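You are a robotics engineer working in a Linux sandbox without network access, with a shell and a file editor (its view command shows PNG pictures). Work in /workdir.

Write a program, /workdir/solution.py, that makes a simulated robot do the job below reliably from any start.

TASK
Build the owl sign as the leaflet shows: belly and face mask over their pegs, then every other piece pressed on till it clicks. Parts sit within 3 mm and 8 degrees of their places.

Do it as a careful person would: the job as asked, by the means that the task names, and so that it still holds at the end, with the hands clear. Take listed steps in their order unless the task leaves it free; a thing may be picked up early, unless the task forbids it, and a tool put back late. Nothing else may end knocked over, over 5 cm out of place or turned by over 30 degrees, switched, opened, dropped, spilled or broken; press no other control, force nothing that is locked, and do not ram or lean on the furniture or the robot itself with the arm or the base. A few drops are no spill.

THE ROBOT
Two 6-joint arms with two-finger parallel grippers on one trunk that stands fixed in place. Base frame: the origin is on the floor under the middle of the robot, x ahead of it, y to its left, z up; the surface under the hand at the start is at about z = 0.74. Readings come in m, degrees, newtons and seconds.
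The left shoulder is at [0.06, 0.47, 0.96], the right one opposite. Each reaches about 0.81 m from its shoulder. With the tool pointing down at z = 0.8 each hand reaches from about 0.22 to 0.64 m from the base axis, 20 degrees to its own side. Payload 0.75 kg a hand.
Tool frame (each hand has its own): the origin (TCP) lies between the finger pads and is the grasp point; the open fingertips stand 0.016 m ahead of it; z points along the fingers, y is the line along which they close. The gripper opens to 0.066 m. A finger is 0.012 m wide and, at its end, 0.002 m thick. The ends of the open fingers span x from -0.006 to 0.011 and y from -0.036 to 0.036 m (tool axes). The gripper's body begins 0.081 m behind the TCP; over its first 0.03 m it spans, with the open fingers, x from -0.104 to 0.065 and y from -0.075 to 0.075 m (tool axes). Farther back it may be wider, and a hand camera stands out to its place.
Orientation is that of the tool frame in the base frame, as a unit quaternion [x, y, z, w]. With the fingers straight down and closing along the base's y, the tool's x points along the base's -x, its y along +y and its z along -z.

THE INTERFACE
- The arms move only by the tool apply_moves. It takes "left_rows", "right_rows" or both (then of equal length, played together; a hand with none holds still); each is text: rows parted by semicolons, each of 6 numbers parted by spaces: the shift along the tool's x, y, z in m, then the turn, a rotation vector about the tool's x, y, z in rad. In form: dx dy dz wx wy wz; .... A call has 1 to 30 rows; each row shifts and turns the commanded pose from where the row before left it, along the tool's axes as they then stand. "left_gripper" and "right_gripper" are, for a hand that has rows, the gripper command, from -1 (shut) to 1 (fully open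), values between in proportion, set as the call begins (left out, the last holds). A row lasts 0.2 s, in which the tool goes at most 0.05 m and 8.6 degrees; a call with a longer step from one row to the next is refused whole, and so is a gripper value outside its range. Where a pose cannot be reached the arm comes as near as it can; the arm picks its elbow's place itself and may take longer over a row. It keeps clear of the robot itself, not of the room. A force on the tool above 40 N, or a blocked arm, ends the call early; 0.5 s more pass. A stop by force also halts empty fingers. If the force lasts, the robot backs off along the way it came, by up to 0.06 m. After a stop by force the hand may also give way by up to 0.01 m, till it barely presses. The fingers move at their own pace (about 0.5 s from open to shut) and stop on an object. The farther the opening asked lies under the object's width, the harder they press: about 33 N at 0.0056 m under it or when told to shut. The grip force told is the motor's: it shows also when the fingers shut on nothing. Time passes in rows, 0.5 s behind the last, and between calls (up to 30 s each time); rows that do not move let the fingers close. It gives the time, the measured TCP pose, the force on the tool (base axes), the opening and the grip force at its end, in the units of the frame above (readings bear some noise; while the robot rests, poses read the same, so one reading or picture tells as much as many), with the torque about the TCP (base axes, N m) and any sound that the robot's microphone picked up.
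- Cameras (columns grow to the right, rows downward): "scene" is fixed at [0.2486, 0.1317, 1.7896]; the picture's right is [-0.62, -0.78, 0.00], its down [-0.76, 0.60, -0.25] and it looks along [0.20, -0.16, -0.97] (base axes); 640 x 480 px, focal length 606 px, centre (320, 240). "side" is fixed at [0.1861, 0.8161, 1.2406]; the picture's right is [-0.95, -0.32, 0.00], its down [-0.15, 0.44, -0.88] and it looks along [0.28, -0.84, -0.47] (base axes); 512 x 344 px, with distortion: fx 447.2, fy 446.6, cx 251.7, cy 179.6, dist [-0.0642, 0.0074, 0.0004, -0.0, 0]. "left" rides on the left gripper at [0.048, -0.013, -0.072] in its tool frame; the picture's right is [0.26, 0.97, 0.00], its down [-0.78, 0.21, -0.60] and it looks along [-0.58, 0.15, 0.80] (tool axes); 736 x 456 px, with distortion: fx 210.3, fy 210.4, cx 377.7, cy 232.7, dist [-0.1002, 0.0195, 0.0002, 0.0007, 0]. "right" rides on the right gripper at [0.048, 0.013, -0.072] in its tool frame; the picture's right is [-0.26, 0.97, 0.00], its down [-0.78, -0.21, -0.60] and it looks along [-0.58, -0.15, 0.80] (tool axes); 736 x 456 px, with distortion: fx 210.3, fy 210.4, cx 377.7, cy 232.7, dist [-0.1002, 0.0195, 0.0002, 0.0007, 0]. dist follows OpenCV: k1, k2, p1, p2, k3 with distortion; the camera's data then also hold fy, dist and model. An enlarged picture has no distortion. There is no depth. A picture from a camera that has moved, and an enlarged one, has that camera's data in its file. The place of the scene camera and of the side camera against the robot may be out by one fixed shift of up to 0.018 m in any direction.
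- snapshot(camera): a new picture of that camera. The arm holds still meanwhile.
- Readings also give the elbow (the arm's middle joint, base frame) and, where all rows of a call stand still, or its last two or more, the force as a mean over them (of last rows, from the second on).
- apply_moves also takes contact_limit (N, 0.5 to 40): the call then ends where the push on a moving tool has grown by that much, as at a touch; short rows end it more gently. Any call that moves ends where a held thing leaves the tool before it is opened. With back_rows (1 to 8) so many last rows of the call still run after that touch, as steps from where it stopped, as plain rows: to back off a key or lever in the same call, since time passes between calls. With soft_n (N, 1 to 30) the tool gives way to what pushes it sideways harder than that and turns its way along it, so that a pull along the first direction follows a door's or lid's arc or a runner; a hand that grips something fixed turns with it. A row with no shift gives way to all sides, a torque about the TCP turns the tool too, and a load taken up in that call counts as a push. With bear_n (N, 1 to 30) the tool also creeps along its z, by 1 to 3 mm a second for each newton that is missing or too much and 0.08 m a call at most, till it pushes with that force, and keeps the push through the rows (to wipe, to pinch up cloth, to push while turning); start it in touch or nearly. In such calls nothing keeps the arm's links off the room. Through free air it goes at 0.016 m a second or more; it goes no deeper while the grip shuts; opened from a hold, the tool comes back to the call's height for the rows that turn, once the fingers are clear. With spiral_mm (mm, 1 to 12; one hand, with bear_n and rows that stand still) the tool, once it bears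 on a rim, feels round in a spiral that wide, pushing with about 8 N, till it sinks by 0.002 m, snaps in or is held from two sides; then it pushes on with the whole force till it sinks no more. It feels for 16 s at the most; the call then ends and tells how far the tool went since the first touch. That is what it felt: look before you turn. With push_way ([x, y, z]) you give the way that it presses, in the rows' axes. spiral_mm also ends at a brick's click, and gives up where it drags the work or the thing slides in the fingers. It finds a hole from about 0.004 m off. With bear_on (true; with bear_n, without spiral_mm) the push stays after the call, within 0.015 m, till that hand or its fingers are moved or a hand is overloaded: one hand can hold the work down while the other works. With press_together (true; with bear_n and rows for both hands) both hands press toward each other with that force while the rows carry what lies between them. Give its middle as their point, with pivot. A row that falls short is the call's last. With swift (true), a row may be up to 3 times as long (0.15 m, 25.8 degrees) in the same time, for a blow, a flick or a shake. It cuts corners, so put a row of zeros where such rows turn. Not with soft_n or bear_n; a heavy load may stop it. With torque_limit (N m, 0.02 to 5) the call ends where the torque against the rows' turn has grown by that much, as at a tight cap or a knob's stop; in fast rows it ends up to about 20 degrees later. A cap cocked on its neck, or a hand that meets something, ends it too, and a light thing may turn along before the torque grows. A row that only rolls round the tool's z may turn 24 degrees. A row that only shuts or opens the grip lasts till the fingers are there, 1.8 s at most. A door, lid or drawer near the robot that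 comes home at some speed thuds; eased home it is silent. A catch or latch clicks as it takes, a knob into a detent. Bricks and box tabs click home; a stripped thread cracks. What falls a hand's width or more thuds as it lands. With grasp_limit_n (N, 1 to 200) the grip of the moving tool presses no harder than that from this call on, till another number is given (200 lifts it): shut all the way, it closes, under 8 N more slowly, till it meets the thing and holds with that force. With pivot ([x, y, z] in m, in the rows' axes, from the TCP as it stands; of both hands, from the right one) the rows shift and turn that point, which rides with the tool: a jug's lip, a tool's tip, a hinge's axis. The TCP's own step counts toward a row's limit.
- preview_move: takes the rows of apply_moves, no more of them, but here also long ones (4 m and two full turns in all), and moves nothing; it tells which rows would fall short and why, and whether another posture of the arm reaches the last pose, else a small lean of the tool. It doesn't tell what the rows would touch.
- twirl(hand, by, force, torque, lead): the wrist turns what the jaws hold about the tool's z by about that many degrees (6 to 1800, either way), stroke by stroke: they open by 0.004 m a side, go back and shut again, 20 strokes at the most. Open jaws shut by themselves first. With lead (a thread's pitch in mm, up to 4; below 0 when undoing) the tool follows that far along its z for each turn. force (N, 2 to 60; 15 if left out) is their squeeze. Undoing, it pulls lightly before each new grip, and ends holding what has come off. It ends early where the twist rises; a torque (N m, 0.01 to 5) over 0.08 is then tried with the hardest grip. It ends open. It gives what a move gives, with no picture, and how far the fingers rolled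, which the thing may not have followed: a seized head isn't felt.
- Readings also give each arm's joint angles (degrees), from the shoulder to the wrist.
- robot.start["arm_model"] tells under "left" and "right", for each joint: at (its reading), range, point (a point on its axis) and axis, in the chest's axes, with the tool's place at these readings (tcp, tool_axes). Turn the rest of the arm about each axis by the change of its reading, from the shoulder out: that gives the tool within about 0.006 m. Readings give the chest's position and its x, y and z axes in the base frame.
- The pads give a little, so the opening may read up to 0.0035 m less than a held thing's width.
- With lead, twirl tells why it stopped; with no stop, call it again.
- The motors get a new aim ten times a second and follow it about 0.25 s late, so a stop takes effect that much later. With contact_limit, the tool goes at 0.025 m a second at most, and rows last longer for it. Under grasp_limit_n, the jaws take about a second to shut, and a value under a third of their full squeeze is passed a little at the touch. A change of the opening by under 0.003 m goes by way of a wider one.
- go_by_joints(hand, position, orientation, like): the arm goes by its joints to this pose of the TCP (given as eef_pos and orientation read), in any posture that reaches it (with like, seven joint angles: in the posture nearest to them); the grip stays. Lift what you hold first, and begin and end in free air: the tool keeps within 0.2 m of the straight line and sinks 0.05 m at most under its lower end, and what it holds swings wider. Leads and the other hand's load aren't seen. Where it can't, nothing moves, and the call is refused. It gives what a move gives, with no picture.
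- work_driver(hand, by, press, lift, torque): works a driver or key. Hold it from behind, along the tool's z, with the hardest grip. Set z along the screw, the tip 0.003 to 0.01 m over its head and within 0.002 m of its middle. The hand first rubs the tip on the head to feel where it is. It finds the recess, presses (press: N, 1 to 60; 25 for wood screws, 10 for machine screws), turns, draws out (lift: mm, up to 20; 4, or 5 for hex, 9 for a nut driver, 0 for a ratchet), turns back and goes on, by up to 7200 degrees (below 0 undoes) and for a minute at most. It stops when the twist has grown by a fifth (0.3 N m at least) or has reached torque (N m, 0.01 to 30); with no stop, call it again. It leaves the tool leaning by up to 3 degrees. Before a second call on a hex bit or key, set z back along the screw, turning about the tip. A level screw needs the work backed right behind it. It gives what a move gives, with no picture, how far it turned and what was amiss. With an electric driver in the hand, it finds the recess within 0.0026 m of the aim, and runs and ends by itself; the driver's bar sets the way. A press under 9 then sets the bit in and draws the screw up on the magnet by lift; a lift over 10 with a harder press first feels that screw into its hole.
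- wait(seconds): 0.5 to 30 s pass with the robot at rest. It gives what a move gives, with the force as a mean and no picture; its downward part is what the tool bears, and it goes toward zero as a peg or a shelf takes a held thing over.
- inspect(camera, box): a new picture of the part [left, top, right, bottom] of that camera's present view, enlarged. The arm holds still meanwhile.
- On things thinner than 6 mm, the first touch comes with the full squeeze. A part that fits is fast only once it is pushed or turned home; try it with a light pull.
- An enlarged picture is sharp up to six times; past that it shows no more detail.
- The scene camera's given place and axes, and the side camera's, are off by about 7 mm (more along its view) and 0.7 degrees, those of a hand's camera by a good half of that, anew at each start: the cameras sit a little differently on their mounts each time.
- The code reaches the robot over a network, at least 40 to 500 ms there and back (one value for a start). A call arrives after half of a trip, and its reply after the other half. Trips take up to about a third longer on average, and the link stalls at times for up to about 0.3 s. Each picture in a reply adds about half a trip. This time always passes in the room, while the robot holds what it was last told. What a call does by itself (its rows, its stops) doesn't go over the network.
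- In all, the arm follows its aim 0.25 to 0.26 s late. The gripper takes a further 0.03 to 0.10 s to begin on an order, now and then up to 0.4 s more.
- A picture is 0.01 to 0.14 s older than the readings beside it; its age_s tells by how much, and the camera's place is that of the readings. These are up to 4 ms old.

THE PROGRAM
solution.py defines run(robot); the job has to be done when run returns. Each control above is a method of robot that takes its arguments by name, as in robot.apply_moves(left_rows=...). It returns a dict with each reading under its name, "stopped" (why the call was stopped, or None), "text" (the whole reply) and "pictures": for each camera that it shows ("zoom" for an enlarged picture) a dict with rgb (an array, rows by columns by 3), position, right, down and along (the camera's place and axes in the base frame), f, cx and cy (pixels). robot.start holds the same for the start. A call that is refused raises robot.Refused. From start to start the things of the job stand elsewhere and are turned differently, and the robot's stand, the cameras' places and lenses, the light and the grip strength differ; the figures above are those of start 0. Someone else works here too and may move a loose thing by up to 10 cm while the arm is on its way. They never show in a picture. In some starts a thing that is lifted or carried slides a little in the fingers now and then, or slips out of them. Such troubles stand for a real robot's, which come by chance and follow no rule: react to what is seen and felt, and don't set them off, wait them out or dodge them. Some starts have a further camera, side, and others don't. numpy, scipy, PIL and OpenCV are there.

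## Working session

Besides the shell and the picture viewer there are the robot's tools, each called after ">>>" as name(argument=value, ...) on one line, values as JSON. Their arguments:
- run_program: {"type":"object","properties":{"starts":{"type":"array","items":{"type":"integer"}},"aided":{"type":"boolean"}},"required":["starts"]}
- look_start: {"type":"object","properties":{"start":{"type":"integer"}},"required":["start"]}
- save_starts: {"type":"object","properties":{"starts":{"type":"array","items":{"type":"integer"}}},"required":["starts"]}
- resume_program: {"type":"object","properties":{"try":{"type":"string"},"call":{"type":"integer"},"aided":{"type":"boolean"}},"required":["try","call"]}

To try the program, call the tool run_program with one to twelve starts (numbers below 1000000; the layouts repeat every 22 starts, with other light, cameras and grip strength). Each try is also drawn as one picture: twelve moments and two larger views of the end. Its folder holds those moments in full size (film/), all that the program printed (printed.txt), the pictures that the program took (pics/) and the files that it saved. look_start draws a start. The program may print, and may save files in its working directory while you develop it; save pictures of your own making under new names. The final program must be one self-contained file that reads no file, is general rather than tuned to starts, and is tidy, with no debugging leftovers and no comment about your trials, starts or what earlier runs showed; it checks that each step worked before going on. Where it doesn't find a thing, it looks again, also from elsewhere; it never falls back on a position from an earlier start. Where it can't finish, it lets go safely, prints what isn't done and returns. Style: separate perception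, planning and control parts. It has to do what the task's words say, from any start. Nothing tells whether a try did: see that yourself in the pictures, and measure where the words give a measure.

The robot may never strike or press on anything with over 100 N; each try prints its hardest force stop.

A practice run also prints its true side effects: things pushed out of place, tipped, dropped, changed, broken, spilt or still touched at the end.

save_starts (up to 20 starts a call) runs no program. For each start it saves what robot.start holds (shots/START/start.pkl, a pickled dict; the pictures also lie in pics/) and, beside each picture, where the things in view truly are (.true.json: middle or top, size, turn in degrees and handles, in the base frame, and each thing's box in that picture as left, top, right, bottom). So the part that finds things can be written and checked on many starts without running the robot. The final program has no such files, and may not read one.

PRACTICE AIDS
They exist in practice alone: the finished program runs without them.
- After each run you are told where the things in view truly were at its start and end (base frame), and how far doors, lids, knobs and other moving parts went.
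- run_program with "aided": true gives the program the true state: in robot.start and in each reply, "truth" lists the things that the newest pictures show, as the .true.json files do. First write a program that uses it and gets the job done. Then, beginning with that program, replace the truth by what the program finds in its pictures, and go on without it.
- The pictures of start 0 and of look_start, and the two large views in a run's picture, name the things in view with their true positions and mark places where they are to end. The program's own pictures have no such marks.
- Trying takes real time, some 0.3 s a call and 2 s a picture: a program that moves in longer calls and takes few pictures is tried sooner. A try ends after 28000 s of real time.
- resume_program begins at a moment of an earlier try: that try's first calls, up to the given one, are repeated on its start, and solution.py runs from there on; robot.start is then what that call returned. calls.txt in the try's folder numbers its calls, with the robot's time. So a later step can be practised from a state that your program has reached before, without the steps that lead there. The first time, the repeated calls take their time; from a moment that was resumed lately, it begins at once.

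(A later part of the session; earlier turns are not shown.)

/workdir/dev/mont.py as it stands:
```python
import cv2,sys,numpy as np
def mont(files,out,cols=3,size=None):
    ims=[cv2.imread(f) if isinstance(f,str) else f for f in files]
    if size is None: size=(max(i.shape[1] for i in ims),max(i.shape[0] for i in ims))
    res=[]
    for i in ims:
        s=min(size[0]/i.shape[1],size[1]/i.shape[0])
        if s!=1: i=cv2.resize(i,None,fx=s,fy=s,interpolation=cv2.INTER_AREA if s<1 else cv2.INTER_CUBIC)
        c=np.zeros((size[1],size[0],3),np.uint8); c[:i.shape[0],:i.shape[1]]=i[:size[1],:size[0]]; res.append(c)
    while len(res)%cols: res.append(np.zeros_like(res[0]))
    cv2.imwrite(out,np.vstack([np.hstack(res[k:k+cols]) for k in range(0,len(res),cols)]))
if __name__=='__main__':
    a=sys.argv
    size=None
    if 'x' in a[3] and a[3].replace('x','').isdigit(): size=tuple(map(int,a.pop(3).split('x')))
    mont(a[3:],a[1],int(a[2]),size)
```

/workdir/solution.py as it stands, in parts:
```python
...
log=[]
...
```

View /workdir/view/a.png

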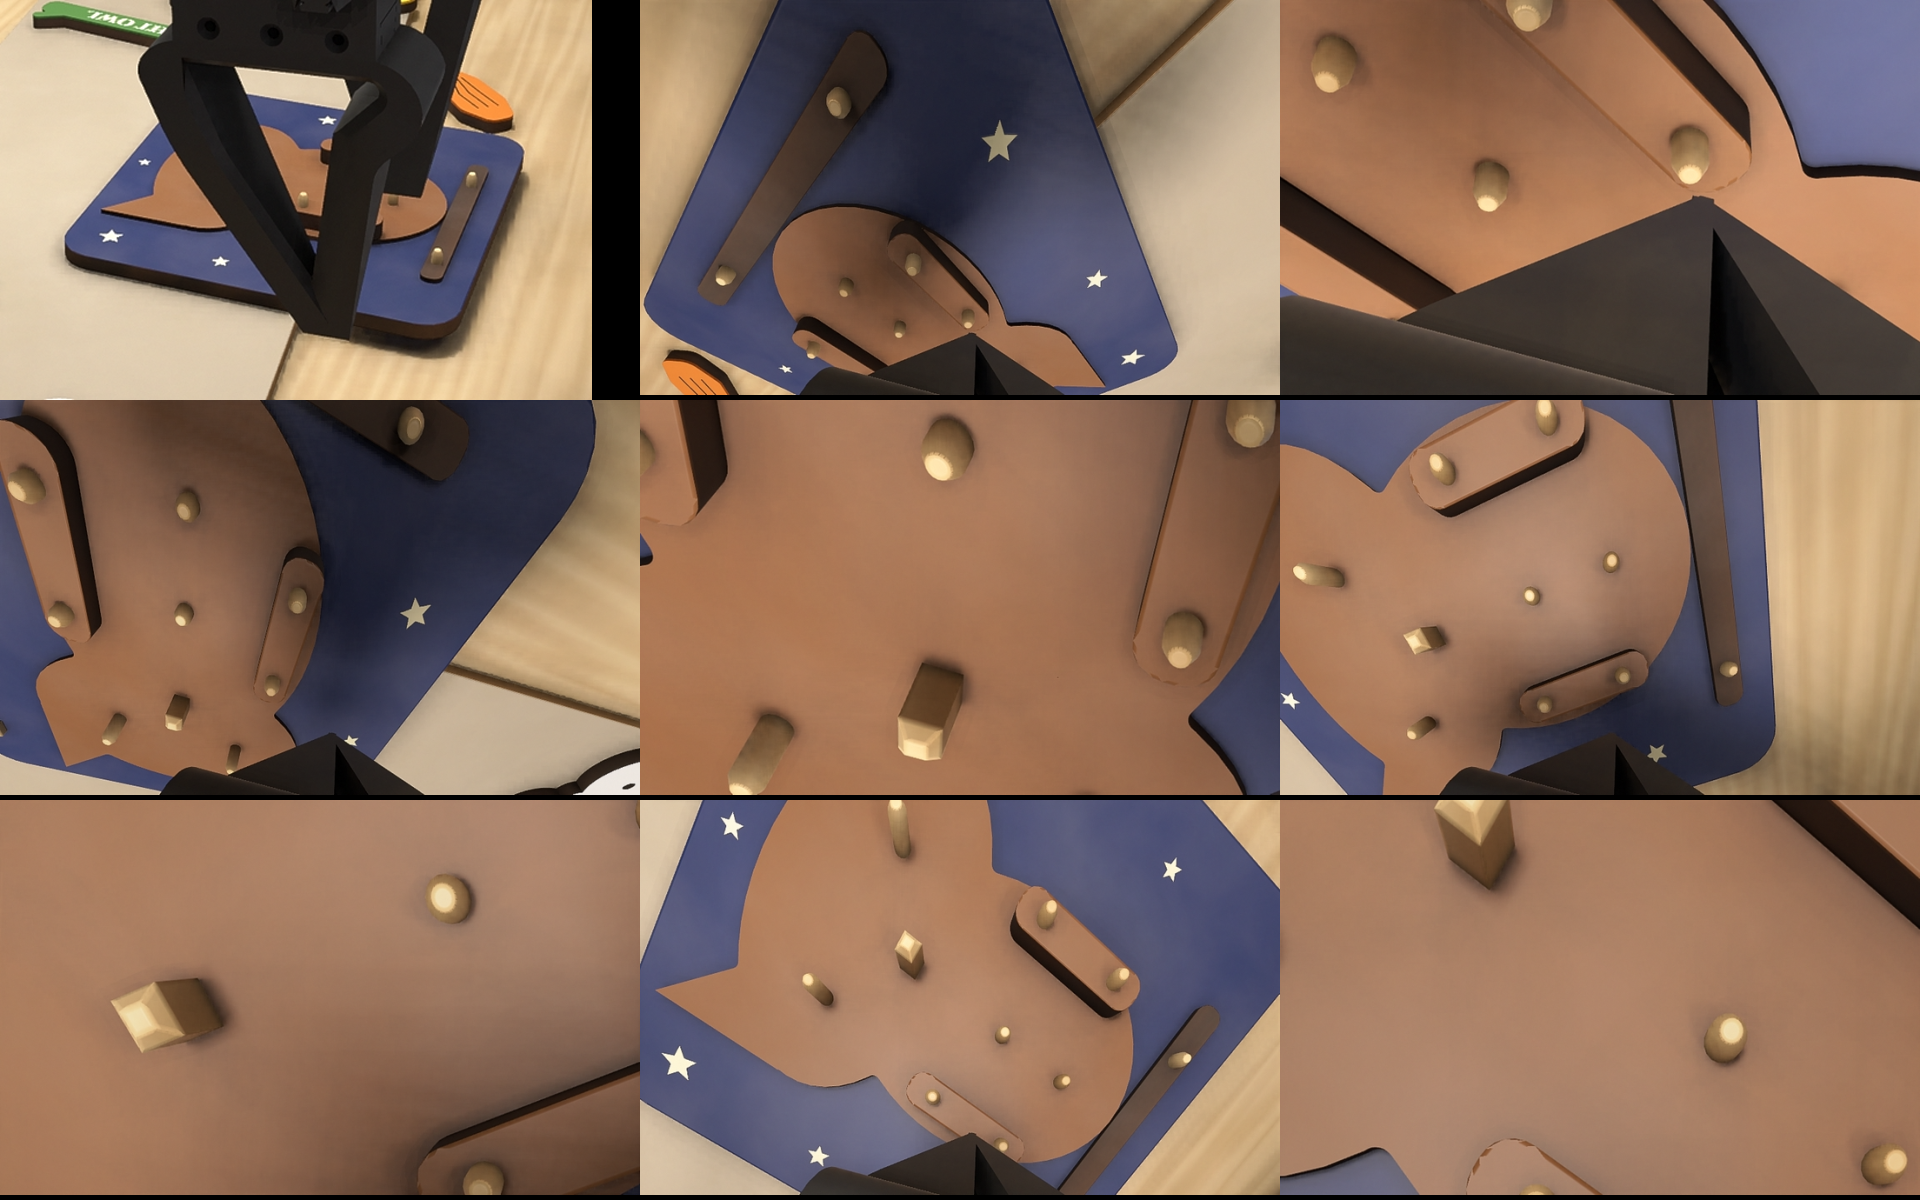

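```bash
cd /workdir; cat > dev/rect.py <<'E'
import pickle,cv2,sys,numpy as np
sys.path.insert(0,'dev')
from mont import mont
from kin0 import *
from scipy.optimize import least_squares
def camRT(p):
    R=np.array([p['right'],p['down'],p['along']]).T
    return Ro.from_matrix(R).as_matrix(),np.array(p['position'],float)
def project(p,R,t,X):
    c=(X-t)@R
    x,y=c[...,0]/c[...,2],c[...,1]/c[...,2]
    if 'dist' in p:
        k1,k2,p1,p2,k3=p['dist']; r2=x*x+y*y; g=1+k1*r2+k2*r2*r2+k3*r2**3
        x,y=x*g+2*p1*x*y+p2*(r2+2*x*x),y*g+p1*(r2+2*y*y)+2*p2*x*y
    return np.stack([p['cx']+p['f']*x,p['cy']+p.get('fy',p['f'])*y],-1)
def rectify(p,R,t,centre,yaw,z,half,res):
    n=[int(round(2*h/res)) for h in half]
    xs=(np.arange(n[0])+.5)*res-half[0]; ys=half[1]-(np.arange(n[1])+.5)*res
    X,Y=np.meshgrid(xs,ys); c,s=np.cos(np.radians(yaw)),np.sin(np.radians(yaw))
    W=np.stack([centre[0]+c*X-s*Y,centre[1]+s*X+c*Y,np.full_like(X,z)],-1)
    uv=(project(p,R,t,W)-.5).astype(np.float32)
    return cv2.remap(p['rgb'],uv[...,0],uv[...,1],cv2.INTER_CUBIC)
if __name__=='__main__':
    L=pickle.load(open('runs/007_start0/log.pkl','rb'))
    truth=L[0]['truth']; ims=[]
    th=[t for t in truth if 'plaque' in t['name']][0]
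    p=L[1]['pictures']['zoom']; R,t=camRT(p)
    print(p['cx'],p['cy'],p['f'],L[0]['pictures']['scene']['f'],L[1]['text'])
    cv2.imwrite('view/a.png',rectify(p,R,t,th['centre'],th['yaw'],.761,(.14,.14),.00025)[:,:,::-1])
E
python3 dev/rect.py
```

```text
300.6 92.9 1563.1 605.7 2.58 times; it has an f, cx and cy of its own
```

View /workdir/view/a.png

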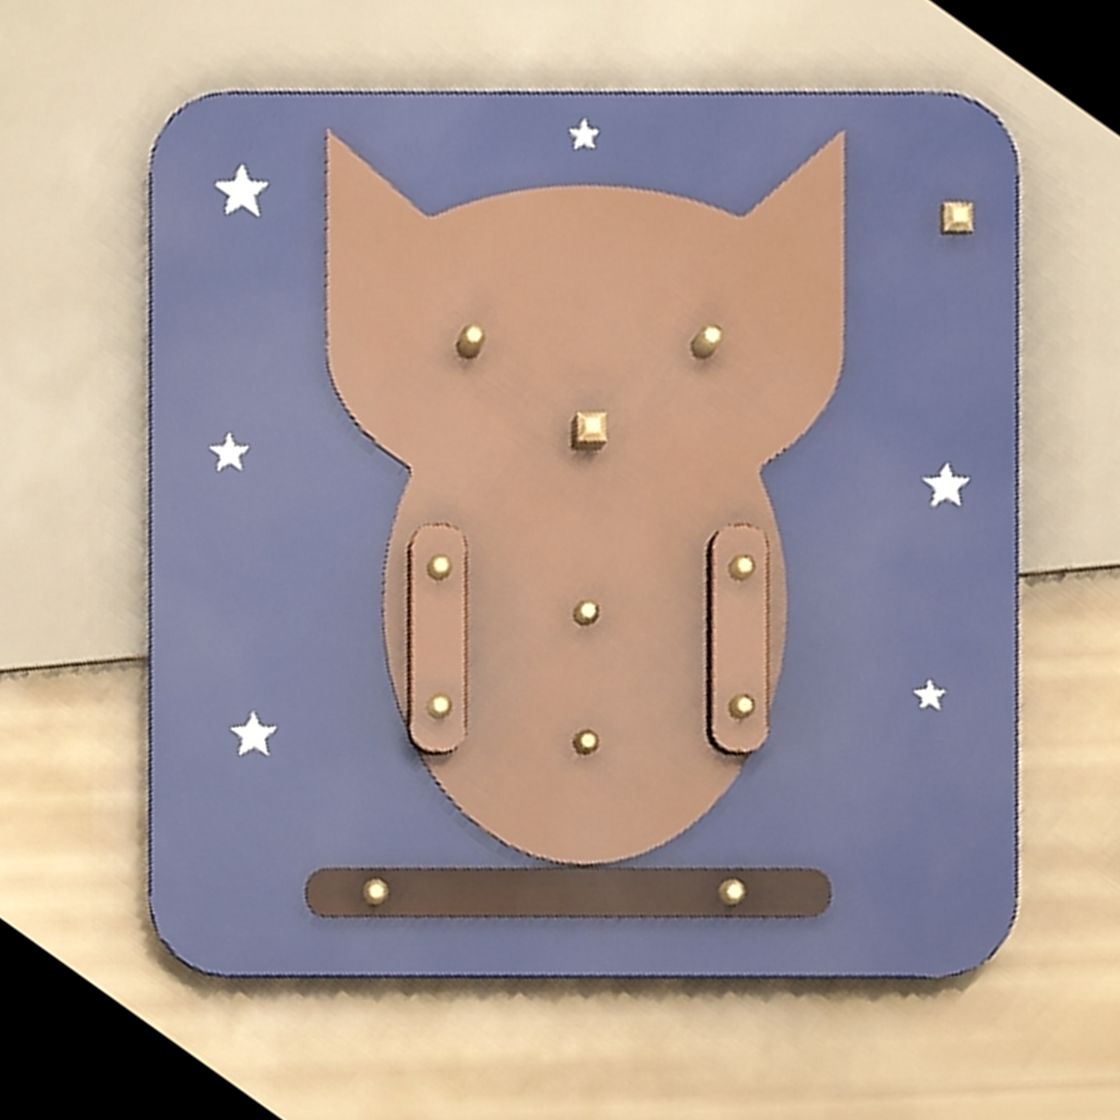

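```bash
cd /workdir; cat > dev/rect2.py <<'E'
import sys; sys.path.insert(0,'dev')
from rect import *
L=pickle.load(open('runs/007_start0/log.pkl','rb'))
truth=L[0]['truth']; ims={}
zs=[r for r in L if r['cam']=='scene' and r['name'] not in('wide','owl plaque')]
ths=[t for t in truth if t['name'] not in('owl plaque','beige work board','owl sign leaflet')]
for r,th in zip(zs,ths):
    p=r['pictures']['zoom']; R,t=camRT(p)
    c=np.array(th['centre'][:2])+[0.0065,-0.0065]
    half=np.array(th['size'][:2])/2+.008
    res=.0001 if 'branch' not in th['name'] else .0001
    im=rectify(p,R,t,c,th['yaw'],th['foot_top_z'][1],half,res)[:,:,::-1].copy()
    ims[th['name']]=im; print(th['name'],im.shape)
def pad(l):
    h=max(i.shape[0] for i in l); return np.hstack([np.pad(i,((0,h-i.shape[0]),(0,0),(0,0))) for i in l])
def vs(l):
    w=max(i.shape[1] for i in l); return np.vstack([np.pad(i,((0,0),(0,w-i.shape[1]),(0,0))) for i in l])
cv2.imwrite('view/a.png',vs([pad([ims['owl face mask'],ims['owl belly']]),ims['owl branch']]))
cv2.imwrite('view/b.png',pad([ims['owl left wing'],ims['owl right wing'],vs([ims['owl beak'],ims['owl moon']]),ims['owl eye']]))
E
python3 dev/rect2.py
```

```text
owl belly (820, 680, 3)
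owl face mask (820, 1270, 3)
owl branch (470, 1660, 3)
owl right wing (910, 500, 3)
owl left wing (910, 500, 3)
owl beak (450, 390, 3)
owl eye (530, 530, 3)
owl eye (530, 530, 3)
owl moon (560, 520, 3)
```

View /workdir/view/a.png

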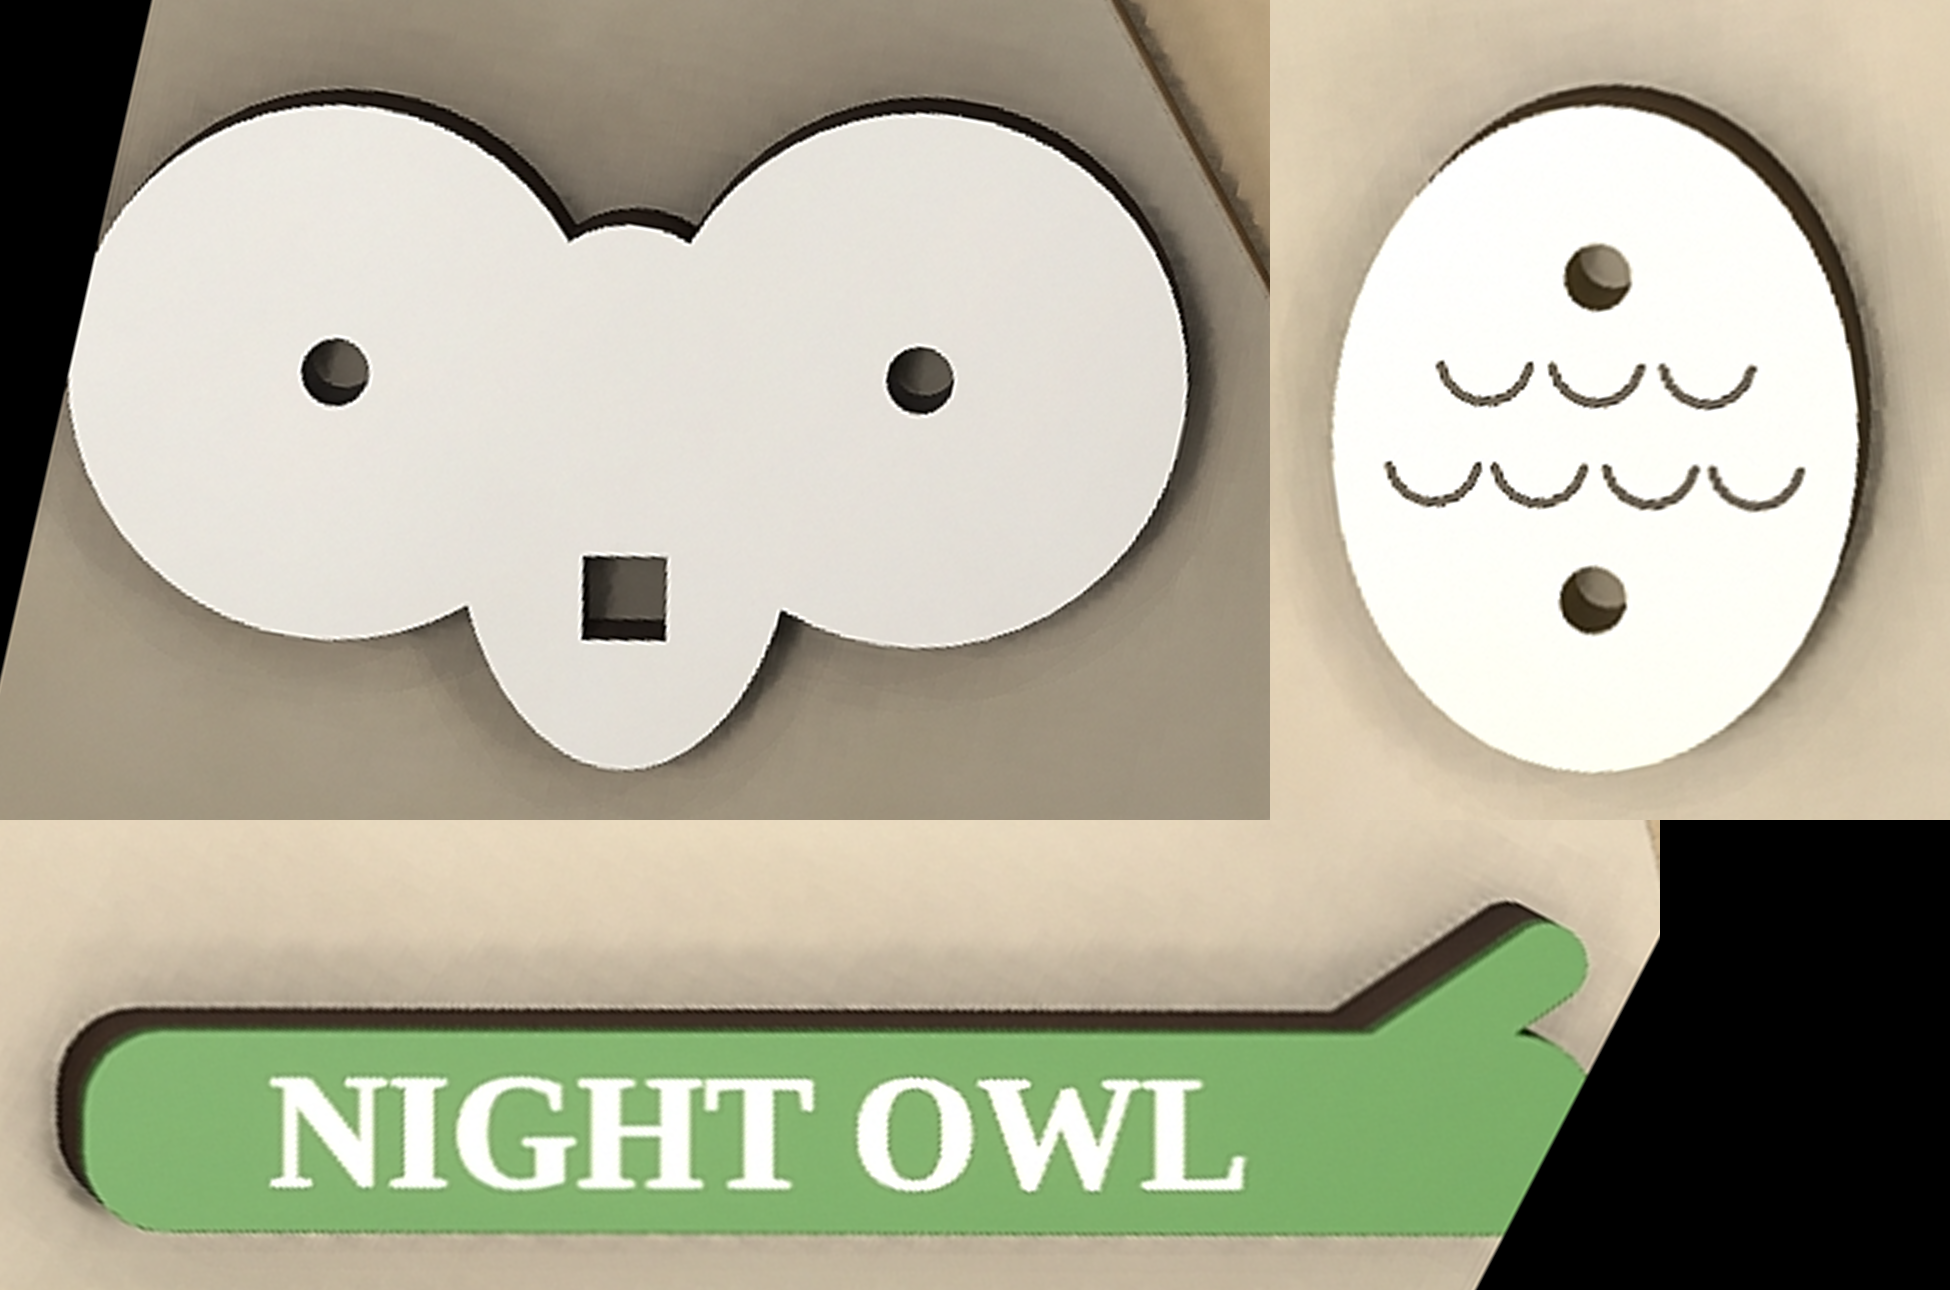

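View /workdir/view/b.png

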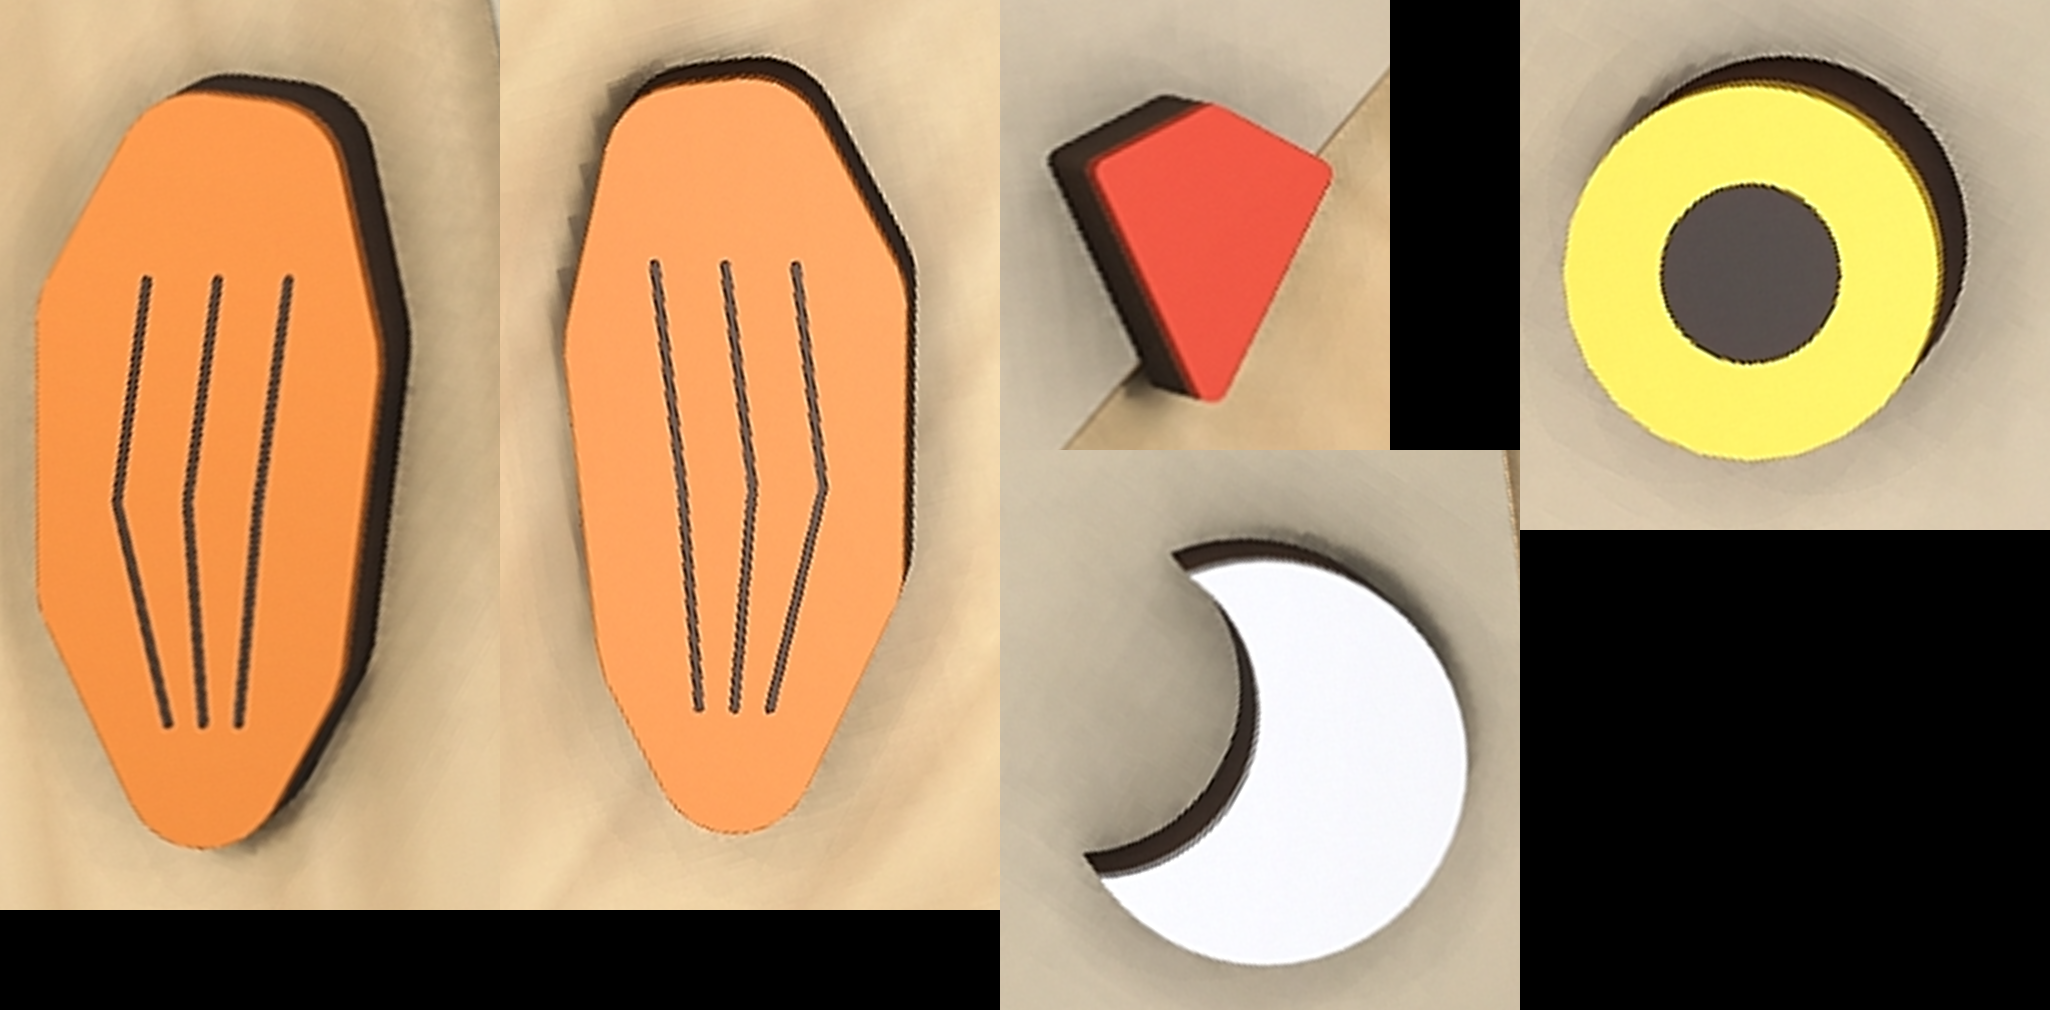

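```bash
cd /workdir; mkdir -p src; cat > src/a_geometry.py <<'E'
import numpy as np
import cv2
from scipy.spatial.transform import Rotation

MM = 0.001
UP = np.array([0.0, 0.0, 1.0])


# ----------------------------------------------------------------------------
# Geometry: poses are 4 x 4 matrices, lengths are metres, angles are radians
# ----------------------------------------------------------------------------

def turn(vector):
    return cv2.Rodrigues(np.asarray(vector, float))[0]


def turn_vector(matrix):
    return Rotation.from_matrix(matrix).as_rotvec()


def make_pose(position=(0, 0, 0), axes=None):
    pose = np.eye(4)
    pose[:3, 3] = position
    if axes is not None:
        pose[:3, :3] = axes
    return pose


def flat_pose(x, y, z, yaw=0.0):
    return make_pose((x, y, z), turn(yaw * UP))


def inverse(pose):
    return make_pose(-pose[:3, :3].T @ pose[:3, 3], pose[:3, :3].T)


def apply(pose, points):
    return np.asarray(points) @ pose[:3, :3].T + pose[:3, 3]


def shifted(pose, shift):
    return make_pose(pose[:3, 3] + shift, pose[:3, :3])


def nudged(pose, step):
    """The pose shifted by step[:3] and turned about its own origin by step[3:]."""
    return make_pose(pose[:3, 3] + step[:3], turn(step[3:]) @ pose[:3, :3])


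def difference(pose, base):
    """The step that nudges base onto pose."""
    return np.r_[pose[:3, 3] - base[:3, 3], turn_vector(pose[:3, :3] @ base[:3, :3].T)]


def yaw_of(pose):
    return np.arctan2(pose[1, 0] - pose[0, 1], pose[0, 0] + pose[1, 1])


def tilt_of(pose):
    return np.arccos(np.clip(pose[2, 2], -1, 1))


def levelled(pose):
    return flat_pose(*pose[:3, 3], yaw_of(pose))


def wrapped(angle):
    return (angle + np.pi) % (2 * np.pi) - np.pi


def norm(vectors):
    return np.linalg.norm(vectors, axis=-1)


def unit(vectors):
    return vectors / np.maximum(norm(vectors), 1e-12)[..., None]


def with_z(points, z):
    points = np.asarray(points, float)
    return np.concatenate([points, np.broadcast_to(z, points.shape[:-1])[..., None]], -1)


# Flat shapes are signed distance functions of points in millimetres.

def ellipse(x, y, a, b=None):
    radii = np.array([a, b or a], float)

    def distance(p):
        q = (p - (x, y)) / radii + 1e-9
        return norm(q) * (norm(q) - 1) / norm(q / radii)
    return distance


def polygon(corners, radius=0.0):
    """A polygon, or a line if it has two corners, widened by radius."""
    corners = np.asarray(corners, float)

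    def distance(p):
        nearest = np.full(p.shape[:-1], np.inf)
        inside = np.zeros(p.shape[:-1], bool)
        for a, b in zip(corners, np.roll(corners, -1, 0)):
            edge, q = b - a, p - a
            along = np.clip(q @ edge / (edge @ edge), 0, 1)
            nearest = np.minimum(nearest, norm(q - along[..., None] * edge))
            if edge[1]:
                inside ^= (((a[1] > p[..., 1]) != (b[1] > p[..., 1]))
                           & (q[..., 0] < q[..., 1] * edge[0] / edge[1]))
        return np.where(inside, -nearest, nearest) - radius
    return distance


def box(x, y, width, height, radius=0.0):
    def distance(p):
        q = np.abs(p - (x, y)) - (width / 2 - radius, height / 2 - radius)
        return norm(np.maximum(q, 0)) + np.minimum(q.max(-1), 0) - radius
    return distance


def star(x, y, radius, waist=0.42):
    angles = np.pi / 2 + np.arange(10) * np.pi / 5
    radii = radius * np.tile([1, waist], 5)
    return polygon(np.c_[x + radii * np.cos(angles), y + radii * np.sin(angles)])


def union(*shapes):
    return lambda p: np.min([shape(p) for shape in shapes], axis=0)


def without(shape, *cuts):
    return lambda p: np.max([shape(p)] + [-cut(p) for cut in cuts], axis=0)


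def mirrored(shape):
    return lambda p: shape(p * (-1, 1))


def slope(shape, p, step=0.01):
    return np.stack([shape(p + d) - shape(p - d) for d in step * np.eye(2)], -1) / (2 * step)


def outlines(shape, extent, spacing):
    """The shape's closed borders, each as evenly spaced points in millimetres."""
    cell = 0.5
    axis = np.arange(-extent, extent, cell)
    inside = shape(np.stack(np.meshgrid(axis, axis), -1)) < 0
    borders = []
    for contour in cv2.findContours(inside.astype(np.uint8), cv2.RETR_LIST, cv2.CHAIN_APPROX_NONE)[0]:
        points = contour[:, 0] * cell - extent
        if len(points) < 12:
            continue
        for resample in (True, False):
            for _ in range(3):
                points = points - shape(points)[:, None] * unit(slope(shape, points))
            if resample:
                ring = np.vstack([points, points[:1]])
                length = np.r_[0, np.cumsum(norm(np.diff(ring, axis=0)))]
                stops = np.linspace(0, length[-1], max(12, int(length[-1] / spacing)), endpoint=False)
                points = np.c_[np.interp(stops, length, ring[:, 0]), np.interp(stops, length, ring[:, 1])]
        borders.append(points)
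    return borders
E
cat > dev/colours.py <<'E'
import pickle,json,numpy as np,cv2,sys
sys.path.insert(0,'dev')
from rect import *
# brightest coloured pixels of each thing in each start picture
np.set_printoptions(precision=2,suppress=True,linewidth=200)
rows={}
for i in range(22):
    s=pickle.load(open(f'shots/{i}/start.pkl','rb'))
    for c,p in s['pictures'].items():
        t=json.load(open(f'shots/{i}/pics/000_{c}.true.json'))
        for th in t['things']:
            l,tp,r,b=th['box']
            l,tp=max(l,0),max(tp,0)
            crop=p['rgb'][tp:b,l:r]
            if crop.size==0: continue
            rows.setdefault(th['name'],[]).append((c,cv2.resize(crop,(42,42),interpolation=cv2.INTER_AREA)))
out=[]
for n,l in rows.items():
    if 'leaflet' in n: continue
    for cams in(('scene',),('left','right')):
        ims=[x for c,x in l if c in cams][:44]
        ims+=[np.zeros((42,42,3),np.uint8)]*(44-len(ims))
        out.append(np.hstack(ims))
cv2.imwrite('view/a.png',np.vstack(out)[:,:,::-1])
E
python3 dev/colours.py
```

```text
Traceback (most recent call last):
  File "/workdir/dev/colours.py", line 12, in <module>
    l,tp,r,b=th['box']
             ~~^^^^^^^
KeyError: 'box'
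```

View /workdir/view/a.png

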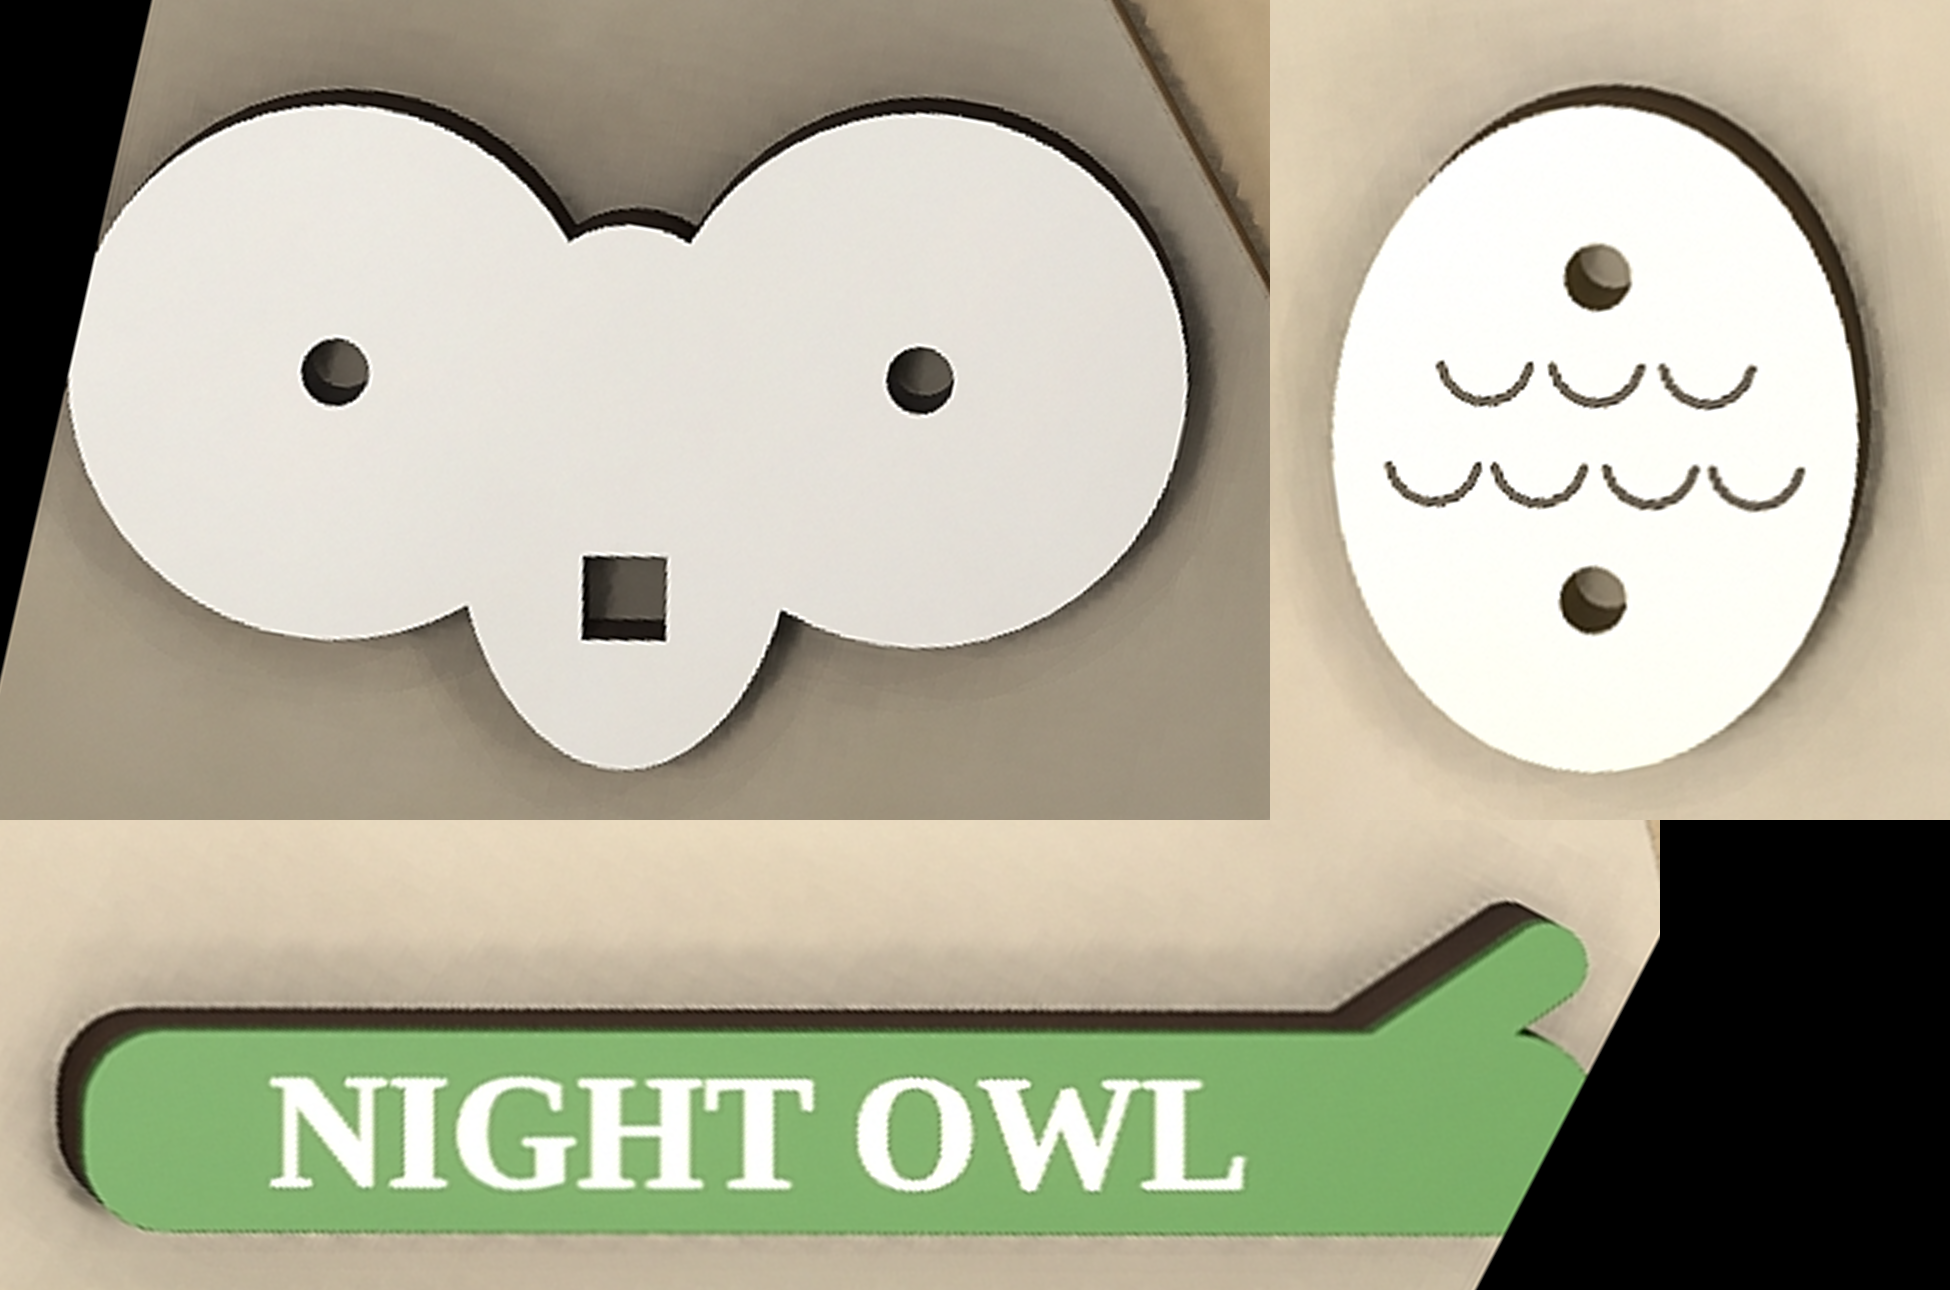

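```bash
cd /workdir; sed -i "s/            l,tp,r,b=th\['box'\]/            if 'box' not in th: continue\n            l,tp,r,b=th['box']/" dev/colours.py; python3 dev/colours.py && echo ok
```

```text
ok
```

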